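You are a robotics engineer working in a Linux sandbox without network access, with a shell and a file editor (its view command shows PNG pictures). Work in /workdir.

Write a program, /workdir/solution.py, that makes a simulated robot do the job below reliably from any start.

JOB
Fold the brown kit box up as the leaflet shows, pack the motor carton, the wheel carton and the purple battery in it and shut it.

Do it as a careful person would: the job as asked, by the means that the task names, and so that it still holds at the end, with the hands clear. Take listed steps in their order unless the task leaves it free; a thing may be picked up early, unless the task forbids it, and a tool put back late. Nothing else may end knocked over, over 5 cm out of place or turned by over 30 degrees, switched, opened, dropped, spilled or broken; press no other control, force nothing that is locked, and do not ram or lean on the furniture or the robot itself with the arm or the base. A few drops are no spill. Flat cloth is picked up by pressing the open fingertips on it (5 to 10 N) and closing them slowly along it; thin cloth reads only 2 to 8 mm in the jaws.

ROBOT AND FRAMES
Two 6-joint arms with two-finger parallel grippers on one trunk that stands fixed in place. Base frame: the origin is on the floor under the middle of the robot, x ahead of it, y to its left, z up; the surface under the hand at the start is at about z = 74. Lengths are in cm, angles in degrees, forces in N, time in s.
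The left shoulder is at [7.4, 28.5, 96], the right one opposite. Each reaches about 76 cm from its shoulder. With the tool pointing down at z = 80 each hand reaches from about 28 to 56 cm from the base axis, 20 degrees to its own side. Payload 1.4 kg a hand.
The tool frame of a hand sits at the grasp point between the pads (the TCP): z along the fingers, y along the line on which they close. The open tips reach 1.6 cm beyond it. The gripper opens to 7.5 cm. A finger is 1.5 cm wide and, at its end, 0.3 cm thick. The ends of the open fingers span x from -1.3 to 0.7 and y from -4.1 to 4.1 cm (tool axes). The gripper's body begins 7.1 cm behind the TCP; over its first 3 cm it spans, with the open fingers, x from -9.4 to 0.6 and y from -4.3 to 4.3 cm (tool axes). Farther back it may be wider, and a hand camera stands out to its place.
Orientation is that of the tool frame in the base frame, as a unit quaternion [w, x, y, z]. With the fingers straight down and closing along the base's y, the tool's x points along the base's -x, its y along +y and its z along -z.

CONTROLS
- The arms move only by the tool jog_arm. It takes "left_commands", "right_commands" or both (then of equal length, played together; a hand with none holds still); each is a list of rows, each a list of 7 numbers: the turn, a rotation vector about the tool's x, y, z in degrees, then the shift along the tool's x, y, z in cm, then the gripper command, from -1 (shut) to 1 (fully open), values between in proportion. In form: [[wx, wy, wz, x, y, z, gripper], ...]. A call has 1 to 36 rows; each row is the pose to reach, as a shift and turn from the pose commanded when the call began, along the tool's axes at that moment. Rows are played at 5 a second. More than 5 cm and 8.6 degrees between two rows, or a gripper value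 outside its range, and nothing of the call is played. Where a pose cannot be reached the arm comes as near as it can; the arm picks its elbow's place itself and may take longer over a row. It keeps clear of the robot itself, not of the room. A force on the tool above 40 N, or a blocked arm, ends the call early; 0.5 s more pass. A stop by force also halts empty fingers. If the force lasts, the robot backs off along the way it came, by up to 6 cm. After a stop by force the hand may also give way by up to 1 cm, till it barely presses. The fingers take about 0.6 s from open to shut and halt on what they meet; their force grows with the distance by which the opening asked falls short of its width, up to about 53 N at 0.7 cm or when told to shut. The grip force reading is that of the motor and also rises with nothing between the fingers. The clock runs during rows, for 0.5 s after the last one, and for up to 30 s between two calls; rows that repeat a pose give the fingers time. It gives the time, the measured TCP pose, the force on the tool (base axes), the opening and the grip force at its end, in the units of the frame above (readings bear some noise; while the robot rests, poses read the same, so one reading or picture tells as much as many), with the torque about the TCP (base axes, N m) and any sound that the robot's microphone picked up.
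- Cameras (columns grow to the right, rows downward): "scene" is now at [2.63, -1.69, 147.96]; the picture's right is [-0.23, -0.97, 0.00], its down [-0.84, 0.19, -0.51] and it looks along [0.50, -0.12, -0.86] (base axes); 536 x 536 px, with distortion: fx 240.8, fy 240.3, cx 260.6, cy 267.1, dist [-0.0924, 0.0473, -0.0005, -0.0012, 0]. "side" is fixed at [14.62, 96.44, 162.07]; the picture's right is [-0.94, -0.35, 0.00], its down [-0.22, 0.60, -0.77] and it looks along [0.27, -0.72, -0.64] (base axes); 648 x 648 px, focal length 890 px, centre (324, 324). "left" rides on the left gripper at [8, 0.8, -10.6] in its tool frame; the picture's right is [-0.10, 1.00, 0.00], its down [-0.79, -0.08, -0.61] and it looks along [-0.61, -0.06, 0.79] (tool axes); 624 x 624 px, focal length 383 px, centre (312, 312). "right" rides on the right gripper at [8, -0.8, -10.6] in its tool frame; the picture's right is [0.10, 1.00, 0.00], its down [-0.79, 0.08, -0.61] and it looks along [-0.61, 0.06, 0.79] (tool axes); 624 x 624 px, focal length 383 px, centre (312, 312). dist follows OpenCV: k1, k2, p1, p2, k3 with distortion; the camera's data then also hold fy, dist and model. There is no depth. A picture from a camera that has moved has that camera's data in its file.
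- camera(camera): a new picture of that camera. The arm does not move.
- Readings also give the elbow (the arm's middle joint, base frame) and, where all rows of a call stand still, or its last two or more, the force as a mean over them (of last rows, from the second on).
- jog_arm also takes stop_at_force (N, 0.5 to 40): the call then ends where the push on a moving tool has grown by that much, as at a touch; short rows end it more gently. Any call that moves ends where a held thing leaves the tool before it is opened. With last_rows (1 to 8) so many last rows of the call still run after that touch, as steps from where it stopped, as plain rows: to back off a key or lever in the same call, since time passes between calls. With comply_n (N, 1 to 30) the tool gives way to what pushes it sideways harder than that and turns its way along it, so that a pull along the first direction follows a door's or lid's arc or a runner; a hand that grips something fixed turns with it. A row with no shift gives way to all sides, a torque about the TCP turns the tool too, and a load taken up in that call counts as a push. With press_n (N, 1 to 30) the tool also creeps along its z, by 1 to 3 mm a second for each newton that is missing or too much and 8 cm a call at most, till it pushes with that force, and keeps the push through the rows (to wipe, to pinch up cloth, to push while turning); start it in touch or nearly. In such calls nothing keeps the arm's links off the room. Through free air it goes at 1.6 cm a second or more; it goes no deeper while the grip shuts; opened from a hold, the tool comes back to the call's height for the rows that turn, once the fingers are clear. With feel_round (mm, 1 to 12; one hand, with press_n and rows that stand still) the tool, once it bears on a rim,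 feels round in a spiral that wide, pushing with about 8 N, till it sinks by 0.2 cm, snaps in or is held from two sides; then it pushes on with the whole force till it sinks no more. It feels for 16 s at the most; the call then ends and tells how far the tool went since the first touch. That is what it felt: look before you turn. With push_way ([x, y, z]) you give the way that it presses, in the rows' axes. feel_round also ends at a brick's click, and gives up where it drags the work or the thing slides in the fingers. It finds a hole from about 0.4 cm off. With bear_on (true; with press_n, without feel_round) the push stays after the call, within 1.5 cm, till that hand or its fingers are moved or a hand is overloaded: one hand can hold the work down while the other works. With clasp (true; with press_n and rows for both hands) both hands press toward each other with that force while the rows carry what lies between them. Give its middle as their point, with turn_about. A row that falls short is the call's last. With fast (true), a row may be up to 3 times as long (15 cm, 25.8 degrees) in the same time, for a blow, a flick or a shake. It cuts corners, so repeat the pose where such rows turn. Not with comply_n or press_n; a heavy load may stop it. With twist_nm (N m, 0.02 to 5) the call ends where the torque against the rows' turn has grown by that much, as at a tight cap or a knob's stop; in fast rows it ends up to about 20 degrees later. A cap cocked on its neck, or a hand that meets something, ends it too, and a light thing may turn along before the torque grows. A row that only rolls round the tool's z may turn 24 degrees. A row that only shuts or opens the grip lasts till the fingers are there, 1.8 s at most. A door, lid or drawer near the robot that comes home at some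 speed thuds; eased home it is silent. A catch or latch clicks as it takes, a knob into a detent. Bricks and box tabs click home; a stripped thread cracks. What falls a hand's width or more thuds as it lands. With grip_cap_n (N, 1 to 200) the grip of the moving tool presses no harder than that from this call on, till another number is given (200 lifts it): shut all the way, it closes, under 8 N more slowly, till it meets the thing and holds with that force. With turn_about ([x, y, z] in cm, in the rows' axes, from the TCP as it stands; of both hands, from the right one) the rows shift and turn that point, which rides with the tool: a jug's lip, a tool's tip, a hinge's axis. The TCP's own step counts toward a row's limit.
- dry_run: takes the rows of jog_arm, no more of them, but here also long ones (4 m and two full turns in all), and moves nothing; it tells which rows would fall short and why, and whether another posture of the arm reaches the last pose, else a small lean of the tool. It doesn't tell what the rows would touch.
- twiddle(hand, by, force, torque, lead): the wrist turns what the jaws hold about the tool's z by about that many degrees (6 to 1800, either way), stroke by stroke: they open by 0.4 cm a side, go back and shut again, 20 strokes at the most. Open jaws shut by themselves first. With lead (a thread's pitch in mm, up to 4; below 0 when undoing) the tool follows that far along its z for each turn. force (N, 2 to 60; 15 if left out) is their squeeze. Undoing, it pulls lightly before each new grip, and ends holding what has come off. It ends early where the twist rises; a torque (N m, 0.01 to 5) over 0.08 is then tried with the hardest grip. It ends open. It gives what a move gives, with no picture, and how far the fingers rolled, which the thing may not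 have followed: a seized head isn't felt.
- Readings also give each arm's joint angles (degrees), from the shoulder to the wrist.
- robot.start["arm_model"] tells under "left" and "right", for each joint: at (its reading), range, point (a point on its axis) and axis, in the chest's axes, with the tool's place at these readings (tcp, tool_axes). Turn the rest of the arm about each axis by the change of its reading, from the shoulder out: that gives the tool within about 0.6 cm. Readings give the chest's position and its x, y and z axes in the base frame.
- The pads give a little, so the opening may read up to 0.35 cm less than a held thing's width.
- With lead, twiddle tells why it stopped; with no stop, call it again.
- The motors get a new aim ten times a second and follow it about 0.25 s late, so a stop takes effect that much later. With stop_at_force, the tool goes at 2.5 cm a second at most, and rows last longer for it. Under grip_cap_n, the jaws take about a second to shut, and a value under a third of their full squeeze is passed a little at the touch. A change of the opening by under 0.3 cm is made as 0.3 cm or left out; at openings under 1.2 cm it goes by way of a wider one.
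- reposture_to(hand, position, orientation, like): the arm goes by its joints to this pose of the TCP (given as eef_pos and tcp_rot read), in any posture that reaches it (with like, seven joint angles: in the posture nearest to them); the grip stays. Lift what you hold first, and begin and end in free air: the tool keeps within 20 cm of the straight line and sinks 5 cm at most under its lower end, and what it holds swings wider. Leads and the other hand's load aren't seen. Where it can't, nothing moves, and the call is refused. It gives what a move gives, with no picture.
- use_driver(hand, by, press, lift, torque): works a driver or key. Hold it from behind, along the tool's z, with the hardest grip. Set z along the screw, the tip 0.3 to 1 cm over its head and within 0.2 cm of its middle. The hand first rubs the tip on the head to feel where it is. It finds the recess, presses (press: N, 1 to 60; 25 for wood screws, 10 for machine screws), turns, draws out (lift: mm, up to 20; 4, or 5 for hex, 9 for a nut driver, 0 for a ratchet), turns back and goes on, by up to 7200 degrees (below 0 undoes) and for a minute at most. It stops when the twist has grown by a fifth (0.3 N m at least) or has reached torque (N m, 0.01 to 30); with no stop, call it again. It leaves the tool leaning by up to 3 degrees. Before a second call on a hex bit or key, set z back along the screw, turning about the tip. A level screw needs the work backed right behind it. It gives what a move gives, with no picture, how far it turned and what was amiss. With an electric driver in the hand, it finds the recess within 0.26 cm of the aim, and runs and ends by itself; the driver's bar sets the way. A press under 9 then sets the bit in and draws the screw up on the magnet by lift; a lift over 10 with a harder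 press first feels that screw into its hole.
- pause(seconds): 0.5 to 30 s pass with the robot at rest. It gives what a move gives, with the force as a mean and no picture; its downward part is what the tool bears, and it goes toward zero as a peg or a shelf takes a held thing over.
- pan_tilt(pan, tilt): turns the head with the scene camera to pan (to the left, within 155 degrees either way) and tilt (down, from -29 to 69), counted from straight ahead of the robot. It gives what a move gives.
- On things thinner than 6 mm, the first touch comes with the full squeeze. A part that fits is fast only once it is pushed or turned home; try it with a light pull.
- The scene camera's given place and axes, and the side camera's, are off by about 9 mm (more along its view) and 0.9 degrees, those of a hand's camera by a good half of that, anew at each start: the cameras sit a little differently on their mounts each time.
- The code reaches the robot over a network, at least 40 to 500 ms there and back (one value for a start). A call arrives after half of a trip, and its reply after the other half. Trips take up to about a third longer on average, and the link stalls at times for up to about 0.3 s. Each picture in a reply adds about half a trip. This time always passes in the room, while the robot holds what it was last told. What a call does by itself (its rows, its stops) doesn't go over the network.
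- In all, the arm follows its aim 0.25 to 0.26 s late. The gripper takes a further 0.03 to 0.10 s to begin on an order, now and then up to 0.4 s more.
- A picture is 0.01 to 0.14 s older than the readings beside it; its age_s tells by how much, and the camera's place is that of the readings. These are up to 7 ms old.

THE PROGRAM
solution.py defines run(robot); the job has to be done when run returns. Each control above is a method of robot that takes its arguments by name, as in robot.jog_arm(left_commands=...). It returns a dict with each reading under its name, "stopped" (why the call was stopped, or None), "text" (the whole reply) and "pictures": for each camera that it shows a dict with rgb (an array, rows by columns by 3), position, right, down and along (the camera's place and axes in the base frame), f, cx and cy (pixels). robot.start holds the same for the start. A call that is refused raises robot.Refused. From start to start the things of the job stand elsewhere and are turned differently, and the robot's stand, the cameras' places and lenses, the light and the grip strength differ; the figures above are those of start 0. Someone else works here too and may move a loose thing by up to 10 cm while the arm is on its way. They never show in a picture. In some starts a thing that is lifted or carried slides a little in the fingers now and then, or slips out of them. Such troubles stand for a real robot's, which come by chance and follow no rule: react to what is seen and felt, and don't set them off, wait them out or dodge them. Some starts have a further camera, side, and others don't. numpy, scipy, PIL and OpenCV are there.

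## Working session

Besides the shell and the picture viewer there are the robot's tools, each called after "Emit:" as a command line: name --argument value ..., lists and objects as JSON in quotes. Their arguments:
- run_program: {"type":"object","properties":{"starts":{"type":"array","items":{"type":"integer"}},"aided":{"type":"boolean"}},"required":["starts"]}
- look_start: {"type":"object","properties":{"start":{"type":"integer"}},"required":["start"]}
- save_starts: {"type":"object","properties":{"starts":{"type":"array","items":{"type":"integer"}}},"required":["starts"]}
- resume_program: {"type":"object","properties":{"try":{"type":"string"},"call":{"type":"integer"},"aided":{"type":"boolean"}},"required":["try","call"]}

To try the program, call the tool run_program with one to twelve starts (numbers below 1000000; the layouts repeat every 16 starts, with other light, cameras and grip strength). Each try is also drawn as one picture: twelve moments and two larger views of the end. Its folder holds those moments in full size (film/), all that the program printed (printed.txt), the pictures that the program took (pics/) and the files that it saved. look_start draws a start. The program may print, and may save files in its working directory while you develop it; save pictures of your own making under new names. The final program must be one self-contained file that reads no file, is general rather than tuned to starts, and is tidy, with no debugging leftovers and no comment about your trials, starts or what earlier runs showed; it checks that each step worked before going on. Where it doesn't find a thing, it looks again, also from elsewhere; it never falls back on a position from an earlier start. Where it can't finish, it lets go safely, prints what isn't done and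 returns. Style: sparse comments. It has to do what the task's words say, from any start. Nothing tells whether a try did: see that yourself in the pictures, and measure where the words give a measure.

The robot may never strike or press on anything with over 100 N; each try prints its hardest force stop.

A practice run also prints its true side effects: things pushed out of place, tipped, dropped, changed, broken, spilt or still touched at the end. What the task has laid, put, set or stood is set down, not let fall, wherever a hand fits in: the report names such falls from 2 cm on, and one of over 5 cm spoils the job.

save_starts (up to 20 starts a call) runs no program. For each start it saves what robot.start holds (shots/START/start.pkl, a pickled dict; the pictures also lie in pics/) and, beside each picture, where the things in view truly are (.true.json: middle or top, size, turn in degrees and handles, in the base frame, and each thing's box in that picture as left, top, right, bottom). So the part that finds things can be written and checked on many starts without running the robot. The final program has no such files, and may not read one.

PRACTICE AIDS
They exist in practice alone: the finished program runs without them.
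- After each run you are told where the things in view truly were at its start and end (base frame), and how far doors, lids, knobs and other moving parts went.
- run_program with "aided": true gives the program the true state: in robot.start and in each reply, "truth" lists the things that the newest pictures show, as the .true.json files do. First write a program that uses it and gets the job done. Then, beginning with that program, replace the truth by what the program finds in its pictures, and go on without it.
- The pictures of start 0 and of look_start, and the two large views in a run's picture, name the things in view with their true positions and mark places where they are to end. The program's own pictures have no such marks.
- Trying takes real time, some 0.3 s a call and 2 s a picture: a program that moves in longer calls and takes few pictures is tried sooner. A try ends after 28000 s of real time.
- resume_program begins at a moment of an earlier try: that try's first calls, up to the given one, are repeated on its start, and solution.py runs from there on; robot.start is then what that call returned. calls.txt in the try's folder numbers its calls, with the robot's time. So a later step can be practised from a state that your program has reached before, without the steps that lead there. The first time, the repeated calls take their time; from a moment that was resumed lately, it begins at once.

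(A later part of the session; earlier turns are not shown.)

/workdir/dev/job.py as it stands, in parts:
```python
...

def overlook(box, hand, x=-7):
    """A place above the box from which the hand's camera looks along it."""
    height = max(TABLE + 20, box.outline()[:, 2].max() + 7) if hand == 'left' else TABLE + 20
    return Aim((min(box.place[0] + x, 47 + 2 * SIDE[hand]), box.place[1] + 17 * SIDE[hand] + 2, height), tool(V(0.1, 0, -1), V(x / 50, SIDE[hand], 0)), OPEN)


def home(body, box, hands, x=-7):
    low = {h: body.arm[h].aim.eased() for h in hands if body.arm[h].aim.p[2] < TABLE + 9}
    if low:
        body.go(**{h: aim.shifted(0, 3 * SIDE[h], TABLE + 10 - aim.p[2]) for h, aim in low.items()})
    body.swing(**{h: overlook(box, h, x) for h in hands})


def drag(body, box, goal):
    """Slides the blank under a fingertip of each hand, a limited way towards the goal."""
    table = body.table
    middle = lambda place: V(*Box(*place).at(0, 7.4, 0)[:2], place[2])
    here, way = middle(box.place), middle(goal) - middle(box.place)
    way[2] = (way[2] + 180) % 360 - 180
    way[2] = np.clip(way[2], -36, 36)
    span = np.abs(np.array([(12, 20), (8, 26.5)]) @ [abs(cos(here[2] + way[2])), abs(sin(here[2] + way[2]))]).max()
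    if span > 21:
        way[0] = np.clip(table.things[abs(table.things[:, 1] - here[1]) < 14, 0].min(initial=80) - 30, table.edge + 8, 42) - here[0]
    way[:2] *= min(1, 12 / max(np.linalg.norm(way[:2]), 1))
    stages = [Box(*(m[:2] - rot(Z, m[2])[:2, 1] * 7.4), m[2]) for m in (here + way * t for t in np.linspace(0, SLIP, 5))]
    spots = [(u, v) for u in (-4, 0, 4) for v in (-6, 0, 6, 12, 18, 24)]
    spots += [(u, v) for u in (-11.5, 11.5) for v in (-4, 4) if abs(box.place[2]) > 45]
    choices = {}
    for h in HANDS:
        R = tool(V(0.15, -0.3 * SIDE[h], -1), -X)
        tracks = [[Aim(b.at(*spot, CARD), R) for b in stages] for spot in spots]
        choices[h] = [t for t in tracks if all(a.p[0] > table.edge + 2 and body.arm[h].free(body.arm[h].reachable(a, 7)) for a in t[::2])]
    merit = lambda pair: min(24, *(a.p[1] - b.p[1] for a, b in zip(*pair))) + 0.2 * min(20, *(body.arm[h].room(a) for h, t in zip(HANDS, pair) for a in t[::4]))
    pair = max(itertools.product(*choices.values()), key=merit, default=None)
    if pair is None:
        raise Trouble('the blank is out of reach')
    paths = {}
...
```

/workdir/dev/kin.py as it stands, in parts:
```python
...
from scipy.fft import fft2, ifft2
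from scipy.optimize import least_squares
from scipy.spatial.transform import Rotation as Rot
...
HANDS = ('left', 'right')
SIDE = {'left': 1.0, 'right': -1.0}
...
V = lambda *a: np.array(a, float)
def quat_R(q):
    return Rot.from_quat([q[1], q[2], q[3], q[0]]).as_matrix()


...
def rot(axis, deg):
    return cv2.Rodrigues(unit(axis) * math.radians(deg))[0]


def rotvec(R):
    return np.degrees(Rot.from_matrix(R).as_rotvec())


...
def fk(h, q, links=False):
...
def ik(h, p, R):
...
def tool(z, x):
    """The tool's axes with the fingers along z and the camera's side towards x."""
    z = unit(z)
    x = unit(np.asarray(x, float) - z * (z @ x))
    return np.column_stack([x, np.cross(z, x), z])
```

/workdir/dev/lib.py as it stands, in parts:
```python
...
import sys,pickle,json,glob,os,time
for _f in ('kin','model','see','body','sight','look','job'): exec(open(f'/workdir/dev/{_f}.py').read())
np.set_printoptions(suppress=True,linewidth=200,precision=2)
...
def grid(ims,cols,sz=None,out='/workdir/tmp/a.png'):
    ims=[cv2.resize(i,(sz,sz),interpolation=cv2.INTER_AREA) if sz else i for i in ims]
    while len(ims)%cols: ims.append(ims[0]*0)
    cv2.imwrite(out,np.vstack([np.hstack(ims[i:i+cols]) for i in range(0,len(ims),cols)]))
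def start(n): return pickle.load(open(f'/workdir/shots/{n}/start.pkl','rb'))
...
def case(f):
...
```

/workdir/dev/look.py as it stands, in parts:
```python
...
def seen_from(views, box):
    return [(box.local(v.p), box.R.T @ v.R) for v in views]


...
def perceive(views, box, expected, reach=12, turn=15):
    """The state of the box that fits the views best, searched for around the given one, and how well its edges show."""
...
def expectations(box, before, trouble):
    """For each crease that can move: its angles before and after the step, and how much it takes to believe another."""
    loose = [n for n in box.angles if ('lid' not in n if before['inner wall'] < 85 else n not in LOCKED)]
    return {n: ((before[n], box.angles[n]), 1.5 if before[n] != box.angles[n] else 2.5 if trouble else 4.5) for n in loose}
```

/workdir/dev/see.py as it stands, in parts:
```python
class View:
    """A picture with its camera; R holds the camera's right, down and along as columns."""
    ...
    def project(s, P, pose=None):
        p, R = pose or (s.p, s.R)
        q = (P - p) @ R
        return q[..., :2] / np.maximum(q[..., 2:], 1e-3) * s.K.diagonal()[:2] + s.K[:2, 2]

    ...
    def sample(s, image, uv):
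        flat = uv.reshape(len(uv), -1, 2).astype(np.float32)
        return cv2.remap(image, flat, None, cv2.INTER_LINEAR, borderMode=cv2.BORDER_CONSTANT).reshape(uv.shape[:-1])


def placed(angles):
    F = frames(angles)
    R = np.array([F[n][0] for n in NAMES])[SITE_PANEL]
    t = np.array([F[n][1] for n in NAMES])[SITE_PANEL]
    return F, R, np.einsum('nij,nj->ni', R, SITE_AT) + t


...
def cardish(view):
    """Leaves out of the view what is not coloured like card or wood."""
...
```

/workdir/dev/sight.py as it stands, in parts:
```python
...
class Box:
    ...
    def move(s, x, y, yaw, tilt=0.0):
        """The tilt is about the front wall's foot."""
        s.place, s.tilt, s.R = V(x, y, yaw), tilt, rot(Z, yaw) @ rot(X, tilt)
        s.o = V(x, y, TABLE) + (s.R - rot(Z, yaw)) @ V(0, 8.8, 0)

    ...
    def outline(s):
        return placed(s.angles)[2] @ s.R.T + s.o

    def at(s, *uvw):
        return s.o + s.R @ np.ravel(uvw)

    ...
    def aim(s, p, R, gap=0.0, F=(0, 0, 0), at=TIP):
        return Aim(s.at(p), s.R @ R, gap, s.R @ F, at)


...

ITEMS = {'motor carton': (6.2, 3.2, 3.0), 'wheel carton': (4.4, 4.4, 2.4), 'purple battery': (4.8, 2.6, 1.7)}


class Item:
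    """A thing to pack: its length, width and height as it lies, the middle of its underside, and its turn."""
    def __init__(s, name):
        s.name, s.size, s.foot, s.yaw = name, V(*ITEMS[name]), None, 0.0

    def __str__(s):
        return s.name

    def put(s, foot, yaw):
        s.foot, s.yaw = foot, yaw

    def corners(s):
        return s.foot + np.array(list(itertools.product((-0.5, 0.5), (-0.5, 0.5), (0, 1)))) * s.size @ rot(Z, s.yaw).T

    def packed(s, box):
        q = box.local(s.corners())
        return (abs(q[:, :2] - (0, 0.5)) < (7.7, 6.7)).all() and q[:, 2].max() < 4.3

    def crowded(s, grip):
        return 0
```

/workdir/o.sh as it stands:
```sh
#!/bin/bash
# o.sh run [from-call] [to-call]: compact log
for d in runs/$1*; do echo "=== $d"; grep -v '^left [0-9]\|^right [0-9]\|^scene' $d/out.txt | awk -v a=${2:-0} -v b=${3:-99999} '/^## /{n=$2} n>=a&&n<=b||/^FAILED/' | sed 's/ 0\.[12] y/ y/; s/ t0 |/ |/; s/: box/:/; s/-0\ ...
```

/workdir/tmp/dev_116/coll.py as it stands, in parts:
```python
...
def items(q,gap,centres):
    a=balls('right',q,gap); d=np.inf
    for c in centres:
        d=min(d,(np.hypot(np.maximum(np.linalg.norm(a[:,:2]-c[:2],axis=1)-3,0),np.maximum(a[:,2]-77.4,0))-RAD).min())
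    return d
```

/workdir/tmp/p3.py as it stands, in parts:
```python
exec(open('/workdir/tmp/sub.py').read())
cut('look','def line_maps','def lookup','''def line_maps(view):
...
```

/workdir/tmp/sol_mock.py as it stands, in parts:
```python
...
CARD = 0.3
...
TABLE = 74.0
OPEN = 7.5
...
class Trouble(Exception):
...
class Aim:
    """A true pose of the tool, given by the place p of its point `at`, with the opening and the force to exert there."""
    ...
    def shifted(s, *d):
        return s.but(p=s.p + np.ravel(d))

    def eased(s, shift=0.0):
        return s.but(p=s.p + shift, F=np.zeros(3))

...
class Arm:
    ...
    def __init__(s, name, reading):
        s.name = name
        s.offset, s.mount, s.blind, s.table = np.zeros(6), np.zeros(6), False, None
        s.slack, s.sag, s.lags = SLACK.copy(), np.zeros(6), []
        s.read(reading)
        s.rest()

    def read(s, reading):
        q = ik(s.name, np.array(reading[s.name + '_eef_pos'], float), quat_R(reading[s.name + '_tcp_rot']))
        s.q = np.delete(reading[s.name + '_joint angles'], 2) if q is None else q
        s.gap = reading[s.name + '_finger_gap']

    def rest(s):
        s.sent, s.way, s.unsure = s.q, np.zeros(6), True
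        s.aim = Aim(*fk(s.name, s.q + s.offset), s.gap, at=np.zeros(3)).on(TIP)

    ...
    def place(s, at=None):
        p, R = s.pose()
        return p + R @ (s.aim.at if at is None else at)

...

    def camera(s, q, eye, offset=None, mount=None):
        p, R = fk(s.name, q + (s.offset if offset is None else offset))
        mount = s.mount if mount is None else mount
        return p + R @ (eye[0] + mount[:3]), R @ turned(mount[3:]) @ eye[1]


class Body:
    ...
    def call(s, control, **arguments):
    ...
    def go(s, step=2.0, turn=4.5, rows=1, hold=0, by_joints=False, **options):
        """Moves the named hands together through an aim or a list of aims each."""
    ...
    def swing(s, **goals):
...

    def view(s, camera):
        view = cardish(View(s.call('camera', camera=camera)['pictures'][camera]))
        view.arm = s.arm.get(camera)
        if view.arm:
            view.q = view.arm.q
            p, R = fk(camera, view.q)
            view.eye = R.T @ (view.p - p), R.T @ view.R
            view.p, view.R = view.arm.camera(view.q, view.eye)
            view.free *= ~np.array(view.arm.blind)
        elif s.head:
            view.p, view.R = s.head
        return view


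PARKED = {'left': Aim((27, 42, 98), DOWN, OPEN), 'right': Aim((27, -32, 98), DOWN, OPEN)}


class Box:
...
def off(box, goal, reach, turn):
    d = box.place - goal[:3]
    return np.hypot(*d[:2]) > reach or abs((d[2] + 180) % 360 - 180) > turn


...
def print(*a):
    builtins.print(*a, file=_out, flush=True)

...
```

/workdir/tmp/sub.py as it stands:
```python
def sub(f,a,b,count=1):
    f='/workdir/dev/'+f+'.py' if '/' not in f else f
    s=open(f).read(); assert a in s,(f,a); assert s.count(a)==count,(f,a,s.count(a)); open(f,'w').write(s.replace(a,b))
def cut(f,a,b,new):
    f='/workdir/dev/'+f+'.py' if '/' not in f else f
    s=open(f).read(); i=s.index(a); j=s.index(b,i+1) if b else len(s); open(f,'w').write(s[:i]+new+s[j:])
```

View /workdir/tmp/a.png

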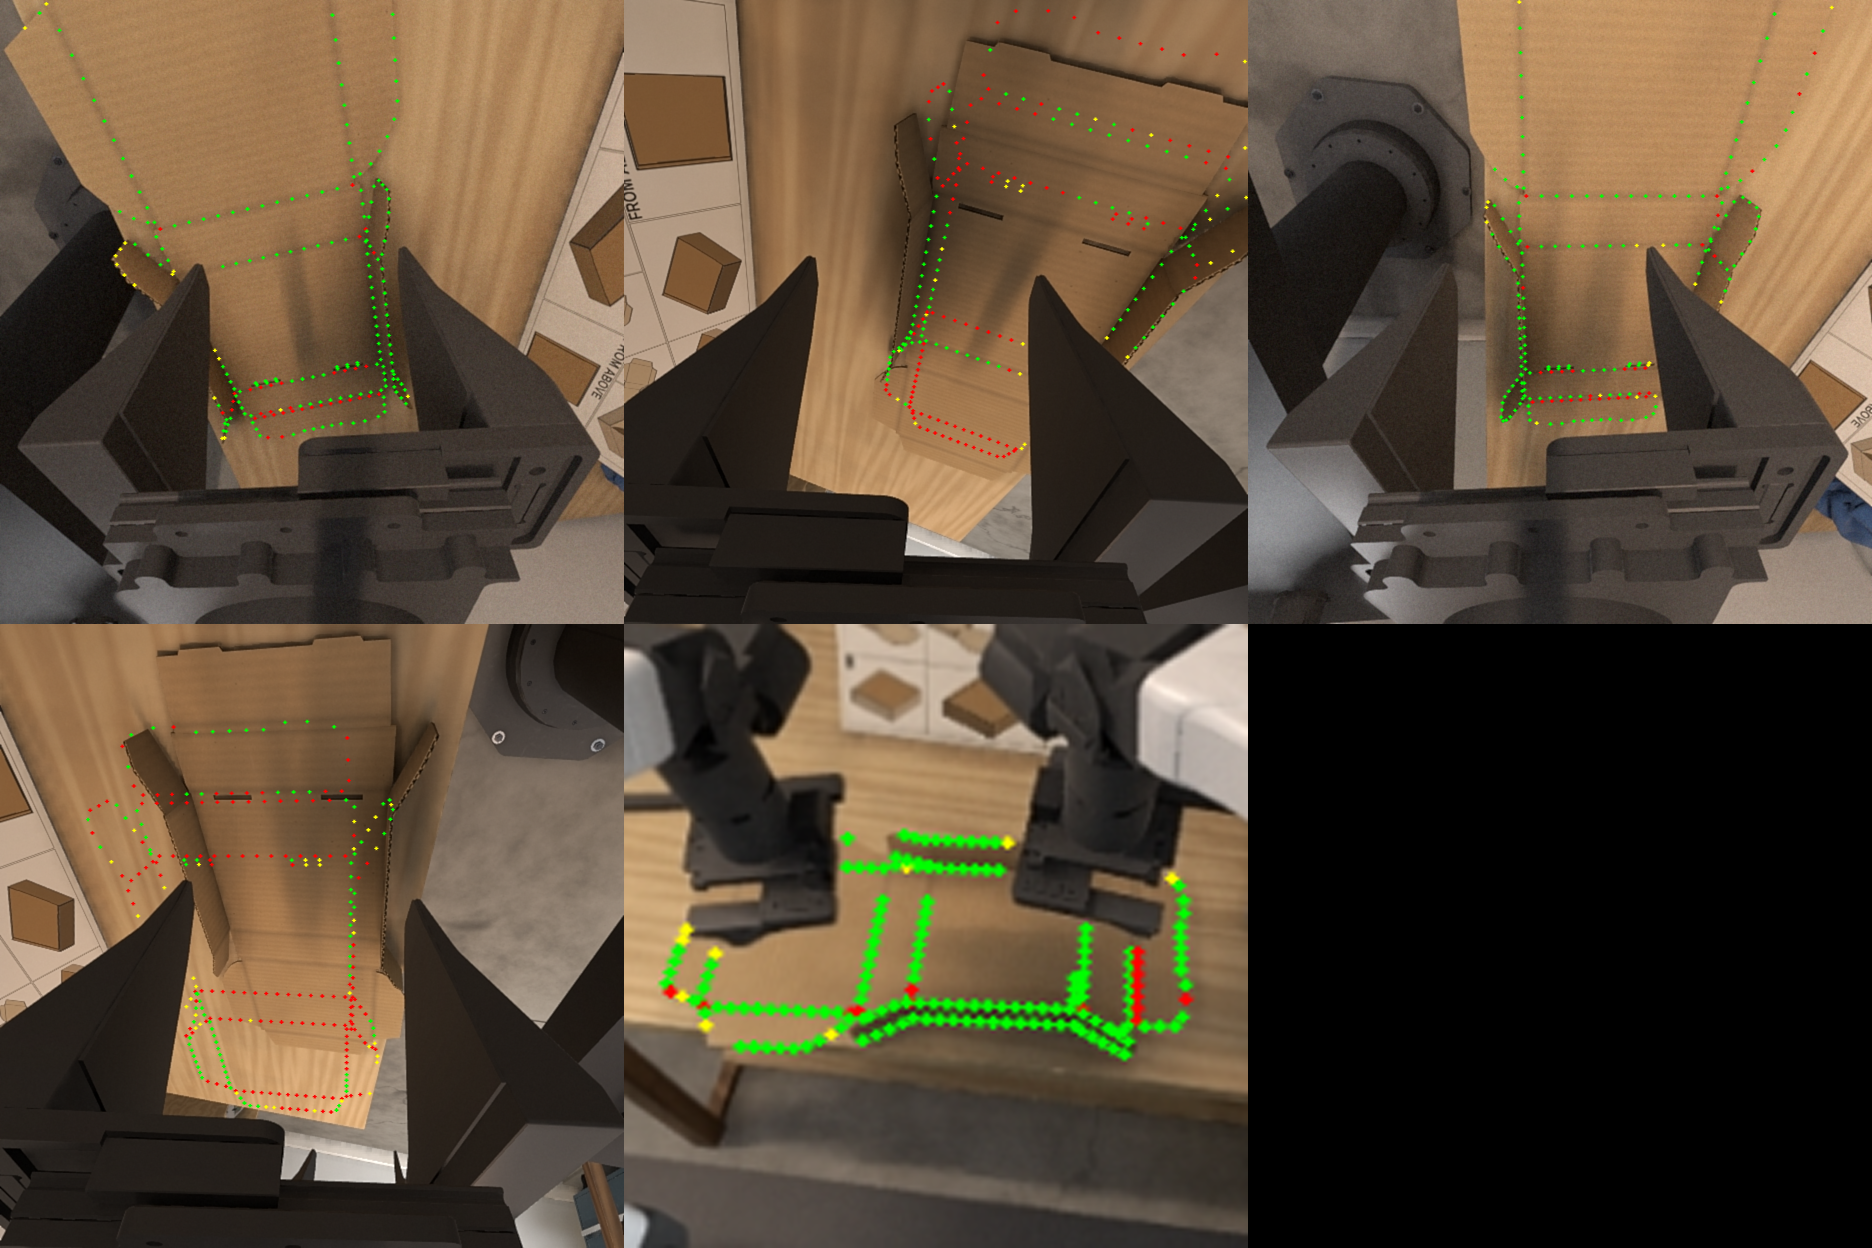

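```bash
cd /workdir && python3 - <<'E'
exec(open('/workdir/dev/lib.py').read())
L,P,K=pickle.load(open(glob.glob('runs/116_start5')[0]+'/log.pkl','rb'))
for c,ctl,r in L:
    if 'right_eef_pos' in r and (100<c<180) and ctl!='camera':
        q=ik('right',V(*r['right_eef_pos']),quat_R(r['right_tcp_rot'])); j=np.array(r['right_joint angles'])
        if c%4==0 or r['stopped']: print(c,ctl,j,None if q is None else (q-np.delete(j,2)).round(1),r['right_eef_pos'],(r['stopped'] or '')[:60])
for k in K:
    print(k['call'],k['step'],[P[i]['pose'][0].round(1) for i in k['pics'] if P[i]['cam']=='right'],[np.round(P[i]['pic']['position'],1) for i in k['pics'] if P[i]['cam']=='right'])
E
./o.sh 116_start5 100 180 | cut -c1-170
```

```text
112 jog_arm [43.2 47.8  0.  79.6 29.1 80.7 42.4] [ 0.  -0.   0.1 -0.   0.   0.1] [39.3, 8.99, 80.93] 
115 reposture_to [ 40.7  59.2   0.   28.   71.   92.1 -58.1] [-0.  -0.1  0.4 -0.2 -0.   0. ] [50.96, 2.91, 93.62] stopped (right hand): the force on the tool passed its limit
124 jog_arm [ 49.6  34.1   0.   64.2  70.7  92.5 -35.7] [-0.  -0.   0.1 -0.1  0.  -0.1] [36.37, 0.59, 96.08] 
128 jog_arm [ 61.5  39.8   0.   90.8  20.8  87.7 -33.2] [ 0.  -0.1  0.1 -0.   0.1  0. ] [31.22, 12.86, 81.99] 
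132 jog_arm [ 61.8  32.8   0.  102.6  15.5  87.7 -32.9] [-0.   0.   0.1 -0.1 -0.1  0. ] [29.36, 9.94, 82.04] 
136 jog_arm [ 40.6  55.4   0.   27.   74.3  92.1 -58. ] [ 0.  -0.3  0.7 -0.5 -0.1 -0. ] [50.23, 2.23, 97.3] 
140 jog_arm [ 49.5  36.    0.   62.2  72.4  91.8 -35.6] [ 0.1 -0.1  0.2 -0.2  0.1  0. ] [36.26, 0.72, 95.59] 
144 jog_arm [ 60.1  28.8   0.  106.8   5.2  79.9 -34. ] [ 0.   0.  -0.   0.1  0.   0. ] [29.79, 12.38, 84.73] 
148 jog_arm [ 59.1  28.3   0.  104.6   7.1  79.7 -34.9] [ 0.  -0.   0.1 -0.  -0.1 -0.1] [30.88, 12.58, 86.07] 
160 jog_arm [ 51.8  38.    0.  110.1  -7.5  63.1 -36. ] [-0.  -0.   0.1 -0.  -0.   0.1] [31.8, 11.2, 78.79] 
164 jog_arm [ 37.   83.7   0.   29.   53.   18.2 -23.2] [-0.   0.5 -1.1  0.8 -0.1 -0.3] [38.96, 13.94, 80.19] 
168 jog_arm [ 43.3  19.4   0.  115.4   7.6  58.7 -43.6] [ 0.1 -0.1  0.   0.   0.1  0.1] [33.85, 4.6, 87.61] 
48 drag [array([ 44.4,  -9.3, 104.8]), array([ 29.9, -10.2, 105.2])] [array([ 44.5,  -7.3, 105.6]), array([ 29.8,  -8.7, 105.5])]
60 drag [array([ 44.3,  -9.4, 104.9]), array([ 29.8, -10.2, 105.3])] [array([ 44.4,  -7.4, 105.7]), array([ 29.7,  -8.8, 105.6])]
76 start far side [array([ 45.4,  -9.5, 104.7]), array([ 31. , -10.1, 105.3])] [array([ 45.6,  -7.4, 105.6]), array([ 30.9,  -8.7, 105.7])]
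90 raise side right [array([ 45. ,  -9.4, 105. ]), array([ 30.7, -10.2, 105.2])] [array([ 45.2,  -7.4, 105.9]), array([ 30.6,  -8.7, 105.5])]
109 bend side right [array([ 44.9,  -9.3, 105. ]), array([ 30.5,  -9.9, 105.2])] [array([ 45.1,  -7.3, 105.9]), array([ 30.4,  -8.4, 105.5])]
122 drag [array([ 49.9,  -8.9, 102.5]), array([ 35. , -10.2, 105.2])] [array([ 50. ,  -6.8, 103.6]), array([ 34.9,  -8.6, 105.7])]
143 start near side [array([ 48.7,  -9.8, 102.5]), array([ 35.1,  -9.9, 105. ])] [array([ 49. ,  -7.6, 103.5]), array([ 35.1,  -8.3, 105.5])]
157 raise side left [array([ 49.9,  -8.5, 105. ]), array([ 34. , -10.4, 105.4])] [array([ 50. ,  -6.4, 106.2]), array([ 34. ,  -8.9, 105.8])]
176 bend side left [array([ 49.2,  -9.6, 104.7]), array([ 34.6, -10.7, 105.2])] [array([ 49.4,  -7.6, 105.8]), array([ 34.6,  -9.1, 105.6])]
190 drag [array([49.8, -8.7, 99.4]), array([ 34.7, -10.3, 104.3])] [array([ 50. ,  -6.5, 100.5]), array([ 34.7,  -8.8, 104.7])]
=== runs/116_start5
## 109 drag [43. 12.  0.]
[111 288s] dragged: -0.1 -0.2 y-1 | RS 88 | l -2.7,23.9,0.4 e 0.6,-0.1,0.1 F -0,0,-7 g 0/43 | r -3.4,-5.9,0.5 e 0.1,0.1,0.2 F 0,1,-9 g 0/41
   !! 115 stopped (right hand): the force on the tool passed its limit at 40 N (the readings are from after the stop)
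[122 301s] look: -0.1 -0.2 y-1 | RS 88 RFE -25 RBE -23
     seen [0.7 0.6 0.3] 229/1.1 204/1.5 204/0.9 263/1.5 197/1.1
## 122 start near side
[127 312s] pinched: -0.7 -0.8 y1 | RS 89 RFE -25 RBE -6 | l 8.8,7.4,1.4 e -0.3,-0.5,-1.0 F -0,1,1 g 0.2/55
[130 322s] tilted: -6.8 -1.0 8.7 y2 t69 | BW 14 LS 69 RS 42 RBE -6 | l -3.9,7.7,18.0 e -0.1,-0.2,-1.4 F -3,1,6 g 0.2/55 | r -11.3,-2.6,0.7 e -0.4,0.4,0.4 F 1,0,-17 g 0/43
[133 329s] down: -1.0 -1.0 y1 | LS 29 RS 89 RBE -6 | l 8.6,7.5,1.4 e -0.6,-0.4,-1.1 F -0,1,3 g 0.2/56 | r -13.1,-6.1,5.1 e -0.2,-0.1,-0.2 F 0,-0,1 g 0/42
[143 340s] look: -1.0 -1.0 y1 | LS 29 RS 87 RFE -25 RBE -15
     seen [ 0.2  0.7 -0.1] 224/1.0 239/1.4 210/1.1 269/-0.1 192/1.4
## 143 raise side left
[146 353s] sweep: 0.1 -0.9 y1 | LS 79 RS 86 RFE -25 RBE -15 | r -9.6,-2.8,2.9 e -0.7,-0.3,-0.7 F 0,-1,2 g 2.4/1
[157 364s] look: 0.1 -0.9 y1 | LS 55 RS 87 RFE -25 RBE -15
     seen [0.2 0.4 0.1] 223/1.1 170/-0.4 208/1.1 276/-0.3 189/1.4
## 157 bend side left
[163 376s] pinched: 0 -0.4 y-0 | LS 87 RS 86 RFE -25 | r -9.2,-2.6,2.1 e 0,-0.1,-0.3 F -0,-1,-1 g 0.2/56
[164 382s] over 154: 0.1 -0.7 0.5 y-13 t2 | FW 3 LS 146 LFE -16 LBE -16 RS 86 RFE -25 RBE -15 | r -4.3,1.1,4.9 e 3.1,2.1,3.8 F -3,-5,-3 g 0.3/56
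[165 412s] held: -1.1 -1.7 y-13 | LS 152 LFE -51 LBE -51 RS 86 RFE -25 RBE -15 | r -7.9,-1.4,0.8 e -0.4,-0.4,-0.3 F -2,-2,-3 g 0.2/56
[176 429s] look: 0.9 0.2 y-0 | LS 87 LFE -28 LBE -28 RS 86 RFE -21 RBE -15
     seen [ 0.5  0.3 -0.3] 229/1.1 242/-0.2 214/1.1 277/-0.3 176/1.5
## 176 drag [43. 12.  0.]
[178 439s] dragged: 0.3 -0.3 y0 | LS 87 LFE -28 LBE -28 RS 86 | l -4.0,23.5,0.4 e 0.2,-0.5,0.1 F -1,1,-6 g 0/43 | r -3.6,-5.8,0.7 e 0.6,0.2,0.4 F -1,0,-9 g 0/41
   !! 182 stopped (right hand): the force on the tool passed its limit at 40 N (the readings are from after the stop)
[190 454s] look: 0.3 -0.3 y0 | LS 87 LFE -28 LBE -28 RS 86 RFE -21 RBE -15
     seen [0.7 0.5 0.5] 227/1.0 227/1.5 209/1.1 262/1.4 174/1.5
FAILED stopped in row 1 (right hand): the force on the tool passed its limit at 40 N (the readings are from after the stop)
```

```bash
cd /workdir && python3 - <<'E'
exec(open('/workdir/dev/lib.py').read())
L,P,K=pickle.load(open(glob.glob('runs/116_start5')[0]+'/log.pkl','rb'))
for c,ctl,r in L:
    if 135<c<144 or 168<c<177: print(c,ctl,r.get('clock'),r.get('right_joint angles'),r.get('right_eef_pos'),list(r)[:3] if 'clock' not in r else '')
for p in P:
    if 135<p['call']<144: print(p['call'],p['cam'],{k:v for k,v in p['pic'].items() if k in('position','age_s')},p['pose'][0])
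E
```

```text
136 jog_arm 336.2 [40.6, 55.4, 0.0, 27.0, 74.3, 92.1, -58.0] [50.23, 2.23, 97.3] 
137 reposture_to 337.2 [40.8, 57.1, 0.0, 28.4, 73.2, 92.1, -58.0] [50.21, 2.43, 95.12] 
138 camera None None None ['stopped', 'taken']
139 camera None None None ['stopped', 'taken']
140 jog_arm 340.0 [49.5, 36.0, 0.0, 62.2, 72.4, 91.8, -35.6] [36.26, 0.72, 95.59] 
141 camera None None None ['stopped', 'taken']
142 camera None None None ['stopped', 'taken']
143 camera None None None ['stopped', 'taken']
169 jog_arm 424.5 [40.5, 54.1, 0.0, 29.2, 73.7, 91.9, -58.4] [50.01, 1.95, 97.37] 
170 reposture_to 425.4 [40.6, 55.4, 0.0, 27.2, 72.2, 91.9, -58.4] [50.84, 2.71, 97.48] 
171 camera None None None ['stopped', 'taken']
172 camera None None None ['stopped', 'taken']
173 jog_arm 428.6 [49.4, 32.9, 0.0, 66.2, 70.4, 92.2, -35.9] [35.98, 0.05, 96.06] 
174 camera None None None ['stopped', 'taken']
175 camera None None None ['stopped', 'taken']
176 camera None None None ['stopped', 'taken']
138 left {'position': array([ 47.83,  41.73, 104.07]), 'age_s': 0.047} [ 49.49  38.87 105.36]
139 right {'position': array([ 48.95,  -7.62, 103.5 ]), 'age_s': 0.017} [ 48.72  -9.77 102.46]
141 left {'position': array([ 33.82,  40.87, 104.89]), 'age_s': 0.046} [ 35.49  39.03 105.92]
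142 right {'position': array([ 35.07,  -8.27, 105.48]), 'age_s': 0.03} [ 35.1   -9.87 105.04]
143 scene {'position': array([  3.21,   0.93, 148.43]), 'age_s': 0.018} [  3.92   1.24 148.34]
```

```bash
cd /workdir && python3 - <<'E'
exec(open('/workdir/dev/lib.py').read())
L,P,K=pickle.load(open(glob.glob('runs/116_start5')[0]+'/log.pkl','rb'))
last={}
R={c:r for c,ctl,r in L if 'right_eef_pos' in r}
for p in P:
    if p['cam']=='right' and p['call']>100:
        r=R[max(c for c in R if c<p['call'])]; T=quat_R(r['right_tcp_rot']); v=View(p['pic'])
        print(p['call'],T.T@(v.p-r['right_eef_pos']),rotvec(T.T@v.R),'corr',rotvec(p['pose'][1]@v.R.T),p['pic']['age_s'],r['right_force'],r['right_moment'],r['right_finger_gap'])
E
sed -n 130,143p runs/116_start5/calls.txt | cut -c1-150; ls runs/116_start5/pics | sed -n 40,70p | tr '\n' ' '
```

```text
105 [  8.    -0.77 -10.7 ] [-30.59 -27.87  81.08] corr [-5.83  3.64 -3.22] 0.028 [-1.1, -1.2, -2.2] [0.32, -0.29, 0.0] 7.46
108 [  7.99  -0.75 -10.66] [-30.56 -27.7   81.17] corr [-6.28  2.5  -3.01] 0.024 [4.3, 6.0, 2.3] [-0.04, 0.08, 0.03] 7.46
117 [  7.64  -1.35 -11.63] [-29.65 -30.66  80.15] corr [-5.57  4.   -3.41] 0.04 [8.0, 7.3, 1.1] [-0.06, 0.02, -0.04] 7.49
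121 [  8.1   -0.73 -11.38] [-30.52 -27.07  81.34] corr [-6.07  3.04 -3.07] 0.034 [0.0, -1.0, -1.8] [-0.02, -0.1, 0.01] 7.49
139 [  8.19  -0.44 -10.28] [-31.12 -26.09  81.7 ] corr [-5.59  3.98 -3.39] 0.017 [2.3, 1.4, -1.9] [0.41, -0.43, 0.03] 7.49
142 [  7.86  -0.88 -10.84] [-30.73 -28.81  80.83] corr [-6.09  3.02 -2.99] 0.03 [7.3, 6.8, 2.6] [-0.08, 0.02, 0.04] 7.49
153 [  8.11  -0.58 -10.08] [-30.85 -26.84  81.45] corr [-5.47  4.07 -3.68] 0.025 [-7.4, -6.7, -5.9] [0.94, -1.03, -0.02] 7.46
156 [  7.87  -0.85 -10.95] [-30.74 -29.47  80.76] corr [-6.13  2.95 -2.93] 0.027 [5.6, 6.9, 2.5] [-0.01, 0.07, 0.02] 7.46
172 [  7.96  -0.77 -10.64] [-30.58 -27.73  81.18] corr [-5.52  4.05 -3.51] 0.02 [-7.4, -6.3, -5.9] [0.63, -0.77, 0.03] 7.49
175 [  7.96  -0.81 -10.61] [-30.6  -27.98  81.  ] corr [-6.07  3.04 -3.02] 0.025 [5.6, 6.2, 2.9] [-0.03, 0.08, 0.04] 7.49
184 [  7.71  -1.12 -10.39] [-30.25 -28.83  80.77] corr [-5.62  3.95 -3.33] 0.024 [8.1, 6.9, 0.8] [-0.01, 0.03, -0.02] 7.46
189 [  8.24  -0.62 -11.14] [-30.34 -26.51  81.47] corr [-6.08  3.02 -3.01] 0.027 [-0.3, -0.7, -1.5] [0.07, -0.04, 0.0] 7.46
206 [ 8.4   0.01 -9.2 ] [-31.46 -24.63  82.15] corr [-5.4   4.16 -3.71] 0.036 [-6.4, -6.1, -4.5] [0.84, -0.95, 0.04] 7.49
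130 321.7 s jog_arm
131 324.3 s jog_arm
132 327.4 s jog_arm
133 329.3 s jog_arm
134 332.2 s jog_arm
135 333.5 s jog_arm
136 336.2 s jog_arm
137 337.2 s reposture_to
138 337.4 s camera
139 337.7 s camera
140 340.0 s jog_arm
141 340.1 s camera
142 340.5 s camera
143 340.8 s camera
049_scene.png 058_left.json 058_left.png 059_right.json 059_right.png 061_left.json 061_left.png 062_right.json 062_right.png 063_scene.json 063_scene.png 072_left.json 072_left.png 073_right.json 073_right.png 075_left.json 075_left.png 076_right.json 076_right.png 077_scene.json 077_scene.png 090_left.json 090_left.png 091_right.json 091_right.png 094_left.json 094_left.png 095_right.json 095_right.png 096_scene.json 096_scene.png 
```

```bash
cd /workdir && cat > tmp/o3.py <<'E'
exec(open('/workdir/dev/lib.py').read())
ims=[]
for f in ('116_s5_122','116_s5_143','116_s5_157','116_s5_176','116_s5_190'):
    k=case(f); b=k['true']; F,R,P=placed(b.angles)
    for v,p in zip(k['views'],seen_from(k['views'],b)):
        if v.cam=='right':
            im=v.rgb[...,::-1].copy()
            for q in v.project(P,p): cv2.circle(im,tuple(np.clip(q,-99,999).astype(int)),2,(0,255,0),-1)
            cv2.putText(im,f,(4,20),0,0.7,(255,255,255)); ims.append(im)
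grid(ims[::2]+ims[1::2],5,400)
E
python3 tmp/o3.py
```

```text
(no output)
```

View /workdir/tmp/a.png

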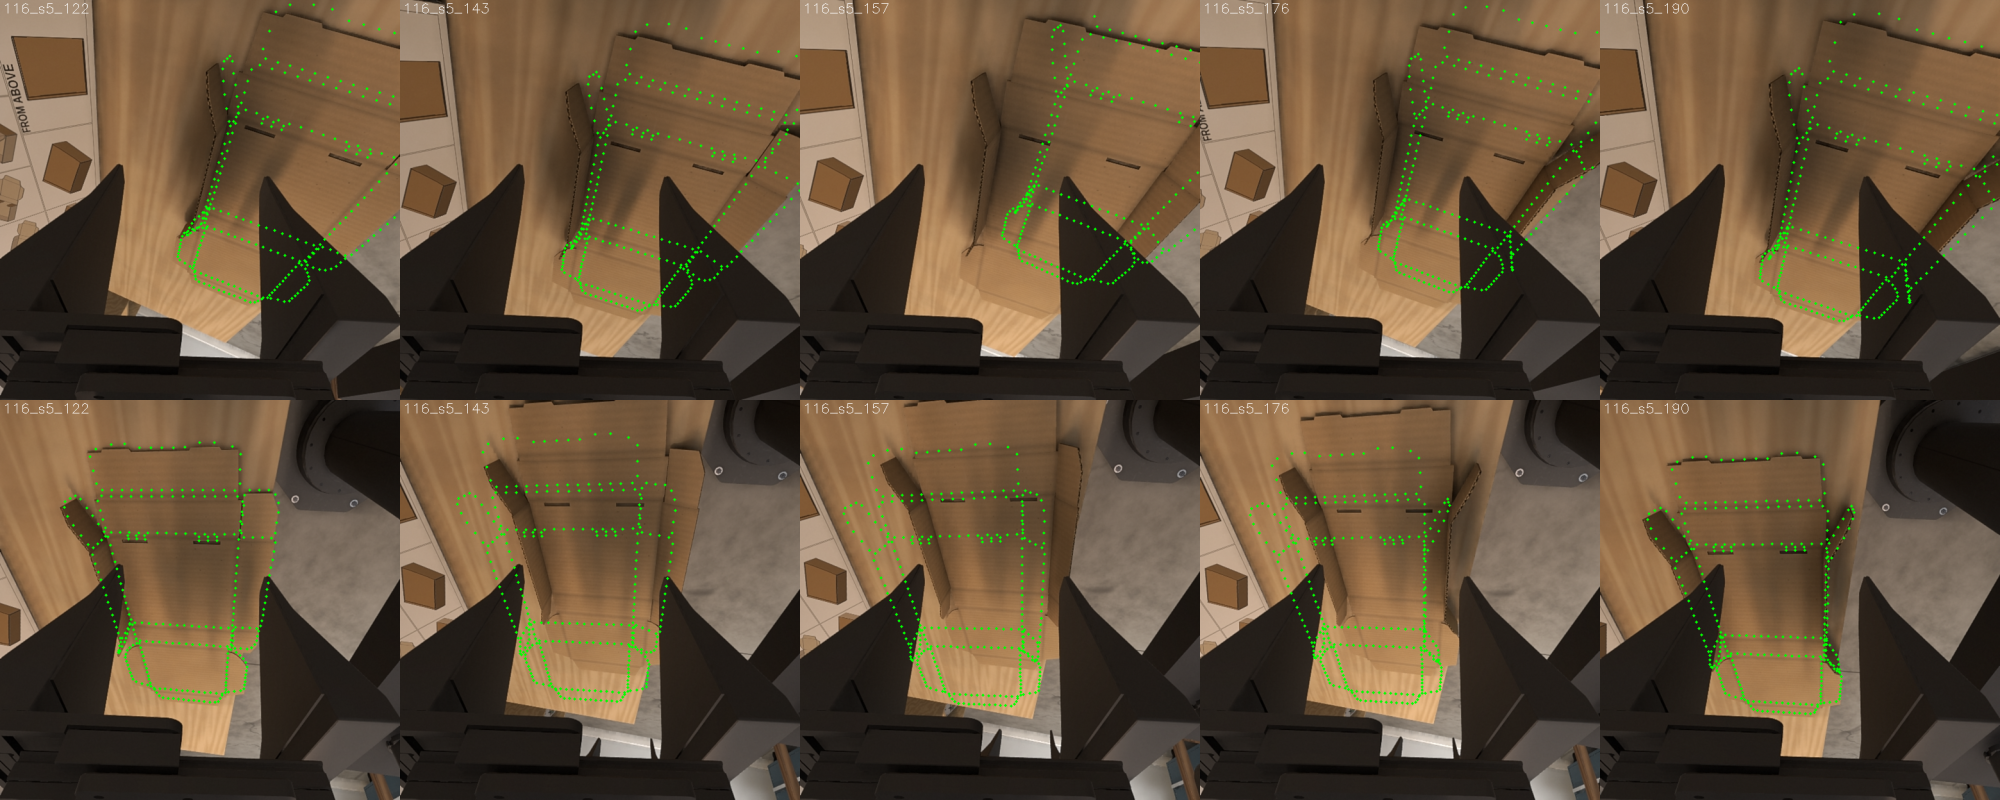

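```bash
cd /workdir && python3 - <<'E'
exec(open('/workdir/dev/lib.py').read())
for run in ('123_start5','123_start8','123_start9','123_start15'):
    L,P,K=pickle.load(open(f'runs/{run}/log.pkl','rb'))
    for h in HANDS:
        R={c:r for c,ctl,r in L if h+'_eef_pos' in r}; E=[]
        for p in P:
            if p['cam']==h:
                r=R[max(c for c in R if c<p['call'])]; T=quat_R(r[h+'_tcp_rot']); v=View(p['pic'])
                E.append((*(T.T@(v.p-r[h+'_eef_pos'])),*rotvec(T.T@v.R)))
        E=np.array(E); d=E-np.median(E,0); print(run,h,len(E),np.median(E,0),np.percentile(np.linalg.norm(d[:,:3],axis=1),[50,90,100]),np.percentile(np.linalg.norm(d[:,3:],axis=1),[50,90,100]))
for n in (5,8,9,15):
    s=start(n)
    for h in HANDS:
        T=quat_R(s[h+'_tcp_rot']); v=View(s['pictures'][h]); print(n,h,T.T@(v.p-s[h+'_eef_pos']),rotvec(T.T@v.R))
E
```

```text
123_start5 left 34 [  7.96   0.72 -10.64 -28.44 -31.32  91.8 ] [0.03 0.09 0.17] [0.1  0.18 0.57]
123_start5 right 34 [  7.97  -0.77 -10.7  -30.51 -27.72  81.11] [0.09 0.22 0.33] [0.23 0.49 1.1 ]
123_start8 left 40 [  8.03   0.77 -10.65 -28.36 -31.24  91.76] [0.03 0.07 0.16] [0.12 0.19 0.32]
123_start8 right 40 [  7.95  -0.74 -10.71 -30.64 -27.83  81.03] [0.03 0.08 0.12] [0.12 0.24 0.59]
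123_start9 left 52 [  7.88   0.75 -10.64 -28.42 -31.41  91.81] [0.03 0.07 0.17] [0.1  0.14 0.25]
123_start9 right 52 [  7.97  -0.83 -10.7  -30.55 -27.72  81.19] [0.04 0.09 0.27] [0.12 0.24 0.45]
123_start15 left 56 [  7.92   0.85 -10.63 -28.49 -31.31  91.66] [0.03 0.07 0.2 ] [0.09 0.15 0.2 ]
123_start15 right 59 [  7.92  -0.81 -10.7  -30.56 -27.69  81.01] [0.04 0.09 0.14] [0.13 0.19 0.47]
5 left [  7.98   0.78 -10.67] [-28.52 -31.39  91.73]
5 right [  7.97  -0.82 -10.69] [-30.68 -27.79  81.15]
8 left [  7.97   0.85 -10.64] [-28.59 -31.38  91.65]
8 right [  7.97  -0.78 -10.68] [-30.79 -27.68  81.13]
9 left [  7.96   0.72 -10.6 ] [-28.38 -31.36  91.91]
9 right [  7.92  -0.81 -10.69] [-30.61 -27.78  81.14]
15 left [  7.85   0.76 -10.66] [-28.36 -31.41  91.66]
15 right [  7.93  -0.74 -10.73] [-30.51 -27.81  81.08]
```

```bash
cd /workdir && cat > tmp/p4.py <<'E'
exec(open('/workdir/tmp/sub.py').read())
sub('body',"""        s.read(reading)
        s.rest()

    def read""","""        s.read(reading)
        s.rest()
        s.lens = s.eye(View(reading['pictures'][name]))[0]

    def read""")
sub('body',"""    def camera(s, q, eye, offset=None, mount=None):""","""    def eye(s, view):
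        \"\"\"The pose of the view's camera on the tool, by the last readings.\"\"\"
        p, R = fk(s.name, s.q)
        return R.T @ (view.p - p), R.T @ view.R

    def camera(s, q, eye, offset=None, mount=None):""")
cut('body',"    def view(s, camera):",None,'''    def view(s, camera):
        """A picture from a camera that has come to rest."""
        arm = s.arm.get(camera)
        for _ in range(5):
            view = cardish(View(s.call('camera', camera=camera)['pictures'][camera]))
            if not arm or np.linalg.norm(arm.eye(view)[0] - arm.lens) < 0.4:
                break
            s.call('pause', seconds=3)
        view.arm, view.blind = arm, np.array(arm.blind if arm else False)
        view.free *= ~view.blind
        if arm:
            view.q, view.eye = arm.q, arm.eye(view)
            view.p, view.R = arm.camera(view.q, view.eye)
        elif s.head:
            view.p, view.R = s.head
        return view
''')
cut('sight',"ITEMS = {",None,'')
s=open('/workdir/dev/sight.py').read().rstrip('\n')+'\n'; open('/workdir/dev/sight.py','w').write(s)
cut('job',"def overlook(","def drag(",'')
open('/workdir/dev/look.py','a').write('''

def overlook(box, hand, x=-7):
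    """A place above the box from which the hand's camera looks along it."""
    height = max(TABLE + 20, box.outline()[:, 2].max() + 7) if hand == 'left' else TABLE + 20
    y = box.place[1] + 17 * SIDE[hand] + 2 + 10 * (hand == 'left' and x > 0 and box.angles['inner wall'] > 85)
    return Aim((min(box.place[0] + x, 47 + 2 * SIDE[hand]), y, height), tool(V(0.1, 0, -1), V(x / 50, SIDE[hand], 0)), OPEN)


def take_views(body, box, stations):
    low = {h: arm.aim.eased() for h, arm in body.arm.items() if arm.aim.p[2] < TABLE + 9}
    if low:
        body.go(**{h: aim.shifted(0, 3 * SIDE[h], TABLE + 10 - aim.p[2]) for h, aim in low.items()})
    views = []
    for x in stations:
        body.swing(**{h: overlook(box, h, x) for h in HANDS})
        views += [body.view(camera) for camera in HANDS + ('scene',) * (not views)]
    return views


def look(body, box, before, trouble):
    """Brings the belief about the box up to date. Where it fits poorly or stands far off, the hands look again from elsewhere."""
    expected = expectations(box, before, trouble)
    for stations, reach, turn in ((5, -7), 12, 15), ((3, -4), 14, 36), ((7, -9), 24, 72):
        views = take_views(body, box, stations)
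        found, quality = perceive(views, box, expected, reach, turn)
        note_look(body, box, found, quality, views)  #DEV
        near = not off(found, box.place, 5, 12)
        if quality > 0.7:
            box.move(*found.place)
            box.angles = found.angles
        if quality > (0.95 if reach < 13 else 0.7) and (near or reach > 20):
            return views
        expected = {n: ((*values, box.angles[n]), min(weight, 1.5)) for n, (values, weight) in expected.items()}
    raise Trouble('the box could not be made out')
''')
open('/workdir/dev/item.py','w').write('''

ITEMS = {'motor carton': (6.2, 3.2, 3.0), 'wheel carton': (4.4, 4.4, 2.4), 'purple battery': (4.8, 2.6, 1.7)}
CUBE = np.array(list(itertools.product((-0.5, 0.5), (-0.5, 0.5), (0, 1))))


def hues(view):
    """How much redder and bluer than the wood each pixel is, and where the colour of each thing shows."""
    c = np.log(cv2.GaussianBlur(view.rgb.astype(np.float32), (0, 0), 1.1 if view.arm else 0.7) + 8)
    hue = c[..., ::2] - c[..., 1:2]
    red, blue = np.moveaxis(hue - np.median(hue[view.free > 0], 0), 2, 0)
    masks = (red > 0.33) & (blue < 0.45), (blue < -0.4) & (abs(red) < 0.17), (blue > 0.48) & (red > -0.15)
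    return red, blue, {name: mask & ~view.blind for name, mask in zip(ITEMS, masks)}


def hull(shape, points):
    return cv2.fillConvexPoly(np.zeros(shape, np.uint8), cv2.convexHull(np.round(points * 8).astype(np.int32)), 1, shift=3)


class Item:
    """A thing to pack: its length, width and height as it lies, the middle of its underside, and its turn."""
    def __init__(s, name):
        s.name, s.size, s.foot, s.yaw, s.laid = name, V(*ITEMS[name]), None, 0.0, False

    def __str__(s):
        return s.name

    def corners(s):
        return s.foot + CUBE * s.size @ rot(Z, s.yaw).T

    def patch(s, view, masks, table):
        """The point on the table where most of its colour shows, and how many pixels of it there are."""
        P = np.stack(np.broadcast_arrays(*np.meshgrid(np.arange(table.edge - 2, 76, 0.25), np.arange(table.end - 3, 48, 0.25)), TABLE + 2), -1)
        shown = view.sample(masks[s.name].astype(np.float32), view.project(P)) * ((P - view.p) @ view.R[:, 2] > 5)
        dense = cv2.GaussianBlur(shown, (0, 0), 7)
        point = P.reshape(-1, 3)[dense.argmax()]
        return point, dense.max() * (dense.max() > 0.06) * (view.K[0, 0] / np.linalg.norm(point - view.p)) ** 2

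    def sight(s, views, table):
        """Fits its outline to the view that shows it best. Returns whether one shows it."""
        colours = [hues(v) for v in views]
        patches = [s.patch(v, c[2], table) for v, c in zip(views, colours)]
        view, (red, blue, masks), (point, amount) = max(zip(views, colours, patches), key=lambda found: found[2][1])
        if not amount:
            return False
        around = lambda r: view.project(V(*point[:2], TABLE) + CUBE * (2 * r, 2 * r, 3))
        low, high = (np.clip(f(around(6), 0), 0, len(red)).astype(int) for f in (np.min, np.max))
        crop = np.s_[low[1]:high[1], low[0]:high[0]]
        bins = tuple(np.clip((c[crop] + 1.6) * 25, 0, 79).astype(int) for c in (red, blue))
        ring = hull(bins[0].shape, around(3.8) - low) == 0
        usual = np.zeros((80, 80))
        np.add.at(usual, bins, ring / max(ring.sum(), 1))
        odds = np.clip(np.log(0.002 / (cv2.GaussianBlur(usual, (0, 0), 0.8)[bins] + 1e-9)), -0.7, 0.5)
        for name, mask in masks.items():
            odds[mask[crop]] = 1 if name == s.name else -1
        odds[np.broadcast_to(view.blind, red.shape)[crop]] = 0

        def cost(x, size):
            return -odds[hull(odds.shape, view.project(V(*x[:2], TABLE + CARD) + CUBE * size @ rot(Z, 20 * x[2]).T) - low) > 0].sum()
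        a, b, c = ITEMS[s.name]
        fits = []
        for size, share in (V(a, b, c), 1), (V(a, c, b), 0.93), (V(b, c, a), 0.9):
            for x in sorted((V(*point[:2], turn) for turn in np.arange(0, 9, 0.75)), key=lambda x: cost(x, size))[:3]:
                fit = minimize(cost, x, (size,), 'Nelder-Mead', options=dict(initial_simplex=x + 0.8 * np.eye(4, 3), xatol=0.04, fatol=np.inf))
                fits.append((fit.fun * share, len(fits), fit.x, size))
        _, _, x, s.size = min(fits)
        s.foot, s.yaw = V(*x[:2], TABLE + CARD), 20 * x[2]
        return True
''')
sub('kin',"from scipy.optimize import least_squares","from scipy.optimize import least_squares, minimize")
sub('/workdir/mk.py',"'look','job'","'look','item','job'")
sub('lib',"'look','job'","'look','item','job'")
E
python3 tmp/p4.py; cat > tmp/i4.py <<'E'
exec(open('/workdir/dev/lib.py').read())
ims=[]
class Tb: edge=22; end=-50
def show(v,it):
    uv=v.project(it.corners()); c=uv.mean(0); h=int(abs(uv-c).max()*1.6); z=240/(2*h)
    M=np.array([[z,0,(h-c[0])*z],[0,z,(h-c[1])*z]]); im=cv2.warpAffine(v.rgb[...,::-1],M,(240,240),flags=cv2.INTER_CUBIC)
    q=(np.c_[uv,np.ones(8)]@M.T).astype(int)
    for i,j in itertools.combinations(range(8),2):
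        if (CUBE[i]!=CUBE[j]).sum()==1: cv2.line(im,tuple(q[i]),tuple(q[j]),(0,255,0),1,cv2.LINE_AA)
    return im
if __name__=='__main__':
  for f in sorted(glob.glob('/workdir/tmp/set/i_*')):
    k=case(f); v=k['views'][0]
    for n in ITEMS:
        it=Item(n); t0=time.time(); ok=it.sight([v],Tb); t=k['items'].get(n)
        if ok:
            print(f[-16:-4],n[:5],it.size,(it.foot[:2]-t['centre'][:2]-k['gauge'][:2],round((it.yaw-t['yaw']-k['gauge'][2]+45)%90-45)) if t else 'NO TRUTH',round(time.time()-t0,1)); ims.append(show(v,it))
        elif t: print(f[-16:-4],n[:5],'not found',t['centre'])
  grid(ims,8)
E
python3 tmp/i4.py
```

```text
_119_s11_462 motor [6.2 3.2 3. ] (array([-0.19, -0.39]), 0) 0.1
_119_s11_462 wheel [4.4 4.4 2.4] (array([-0.22, -0.51]), 0) 0.1
_119_s11_462 purpl [4.8 2.6 1.7] (array([-1.32, -1.12]), 3) 0.1
_119_s11_478 motor not found [43.1, 8.5, 75.8]
_119_s11_478 wheel [4.4 4.4 2.4] (array([-0.27, -0.39]), 0) 0.1
_119_s11_478 purpl [4.8 2.6 1.7] (array([-0.39, -1.59]), -6) 0.1
_119_s11_494 motor [6.2 3.2 3. ] (array([2.03, 5.28]), 39) 0.1
_119_s11_494 wheel [4.4 2.4 4.4] (array([-1.51,  5.32]), 1) 0.1
_119_s11_494 purpl not found [33.7, -22.6, 75.2]
_121_s11_389 motor [6.2 3.2 3. ] (array([-0.15, -0.42]), 1) 0.1
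_121_s11_389 wheel [4.4 4.4 2.4] (array([-0.23, -0.52]), -1) 0.1
_121_s11_389 purpl [4.8 2.6 1.7] (array([-0.73, -0.28]), 25) 0.1
_121_s11_405 motor not found [44.2, 10.7, 75.8]
_121_s11_405 wheel [4.4 4.4 2.4] (array([-0.26, -0.52]), 1) 0.1
_121_s11_405 purpl [4.8 2.6 1.7] (array([-0.41, -1.65]), -4) 0.1
_121_s11_421 motor [6.2 3.2 3. ] (array([1.5 , 2.21]), 31) 0.1
_121_s11_421 wheel [4.4 2.4 4.4] (array([-1.51,  5.62]), 1) 0.1
_121_s11_421 purpl not found [33.7, -22.6, 75.2]
_123_s15_437 motor [6.2 3.2 3. ] (array([ 0.13, -0.37]), 0) 0.1
_123_s15_437 wheel [4.4 4.4 2.4] (array([ 0.03, -0.58]), 0) 0.1
_123_s15_437 purpl [4.8 2.6 1.7] (array([-0.36, -0.31]), 0) 0.1
_123_s15_453 motor not found [44.5, 10.1, 75.8]
_123_s15_453 wheel [4.4 4.4 2.4] (array([-0.01, -0.47]), -1) 0.1
_123_s15_453 purpl [4.8 2.6 1.7] (array([ 0.56, -1.36]), -1) 0.1
_123_s15_469 motor not found [44.5, 10.1, 75.8]
_123_s15_469 wheel not found [37.7, 12.7, 75.5]
_123_s15_469 purpl [4.8 2.6 1.7] (array([ 0.73, -1.38]), 0) 0.1
i_125_s9_483 motor [6.2 3.2 3. ] (array([-0.27, -0.14]), 0) 0.1
i_125_s9_483 wheel [4.4 4.4 2.4] (array([-0.31, -0.16]), 0) 0.1
i_125_s9_483 purpl [4.8 2.6 1.7] (array([-0.81, -0.3 ]), 1) 0.1
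i_125_s9_499 motor [6.2 3.2 3. ] (array([-0.42,  2.07]), -6) 0.1
i_125_s9_499 wheel [4.4 4.4 2.4] (array([-0.38, -0.24]), 0) 0.1
i_125_s9_499 purpl [4.8 2.6 1.7] (array([0.56, 0.01]), -1) 0.1
i_125_s9_514 motor not found [41.6, 9.6, 75.8]
i_125_s9_514 wheel not found [34.4, 11.7, 75.5]
i_125_s9_514 purpl [4.8 2.6 1.7] (array([0.56, 0.02]), 3) 0.1
```

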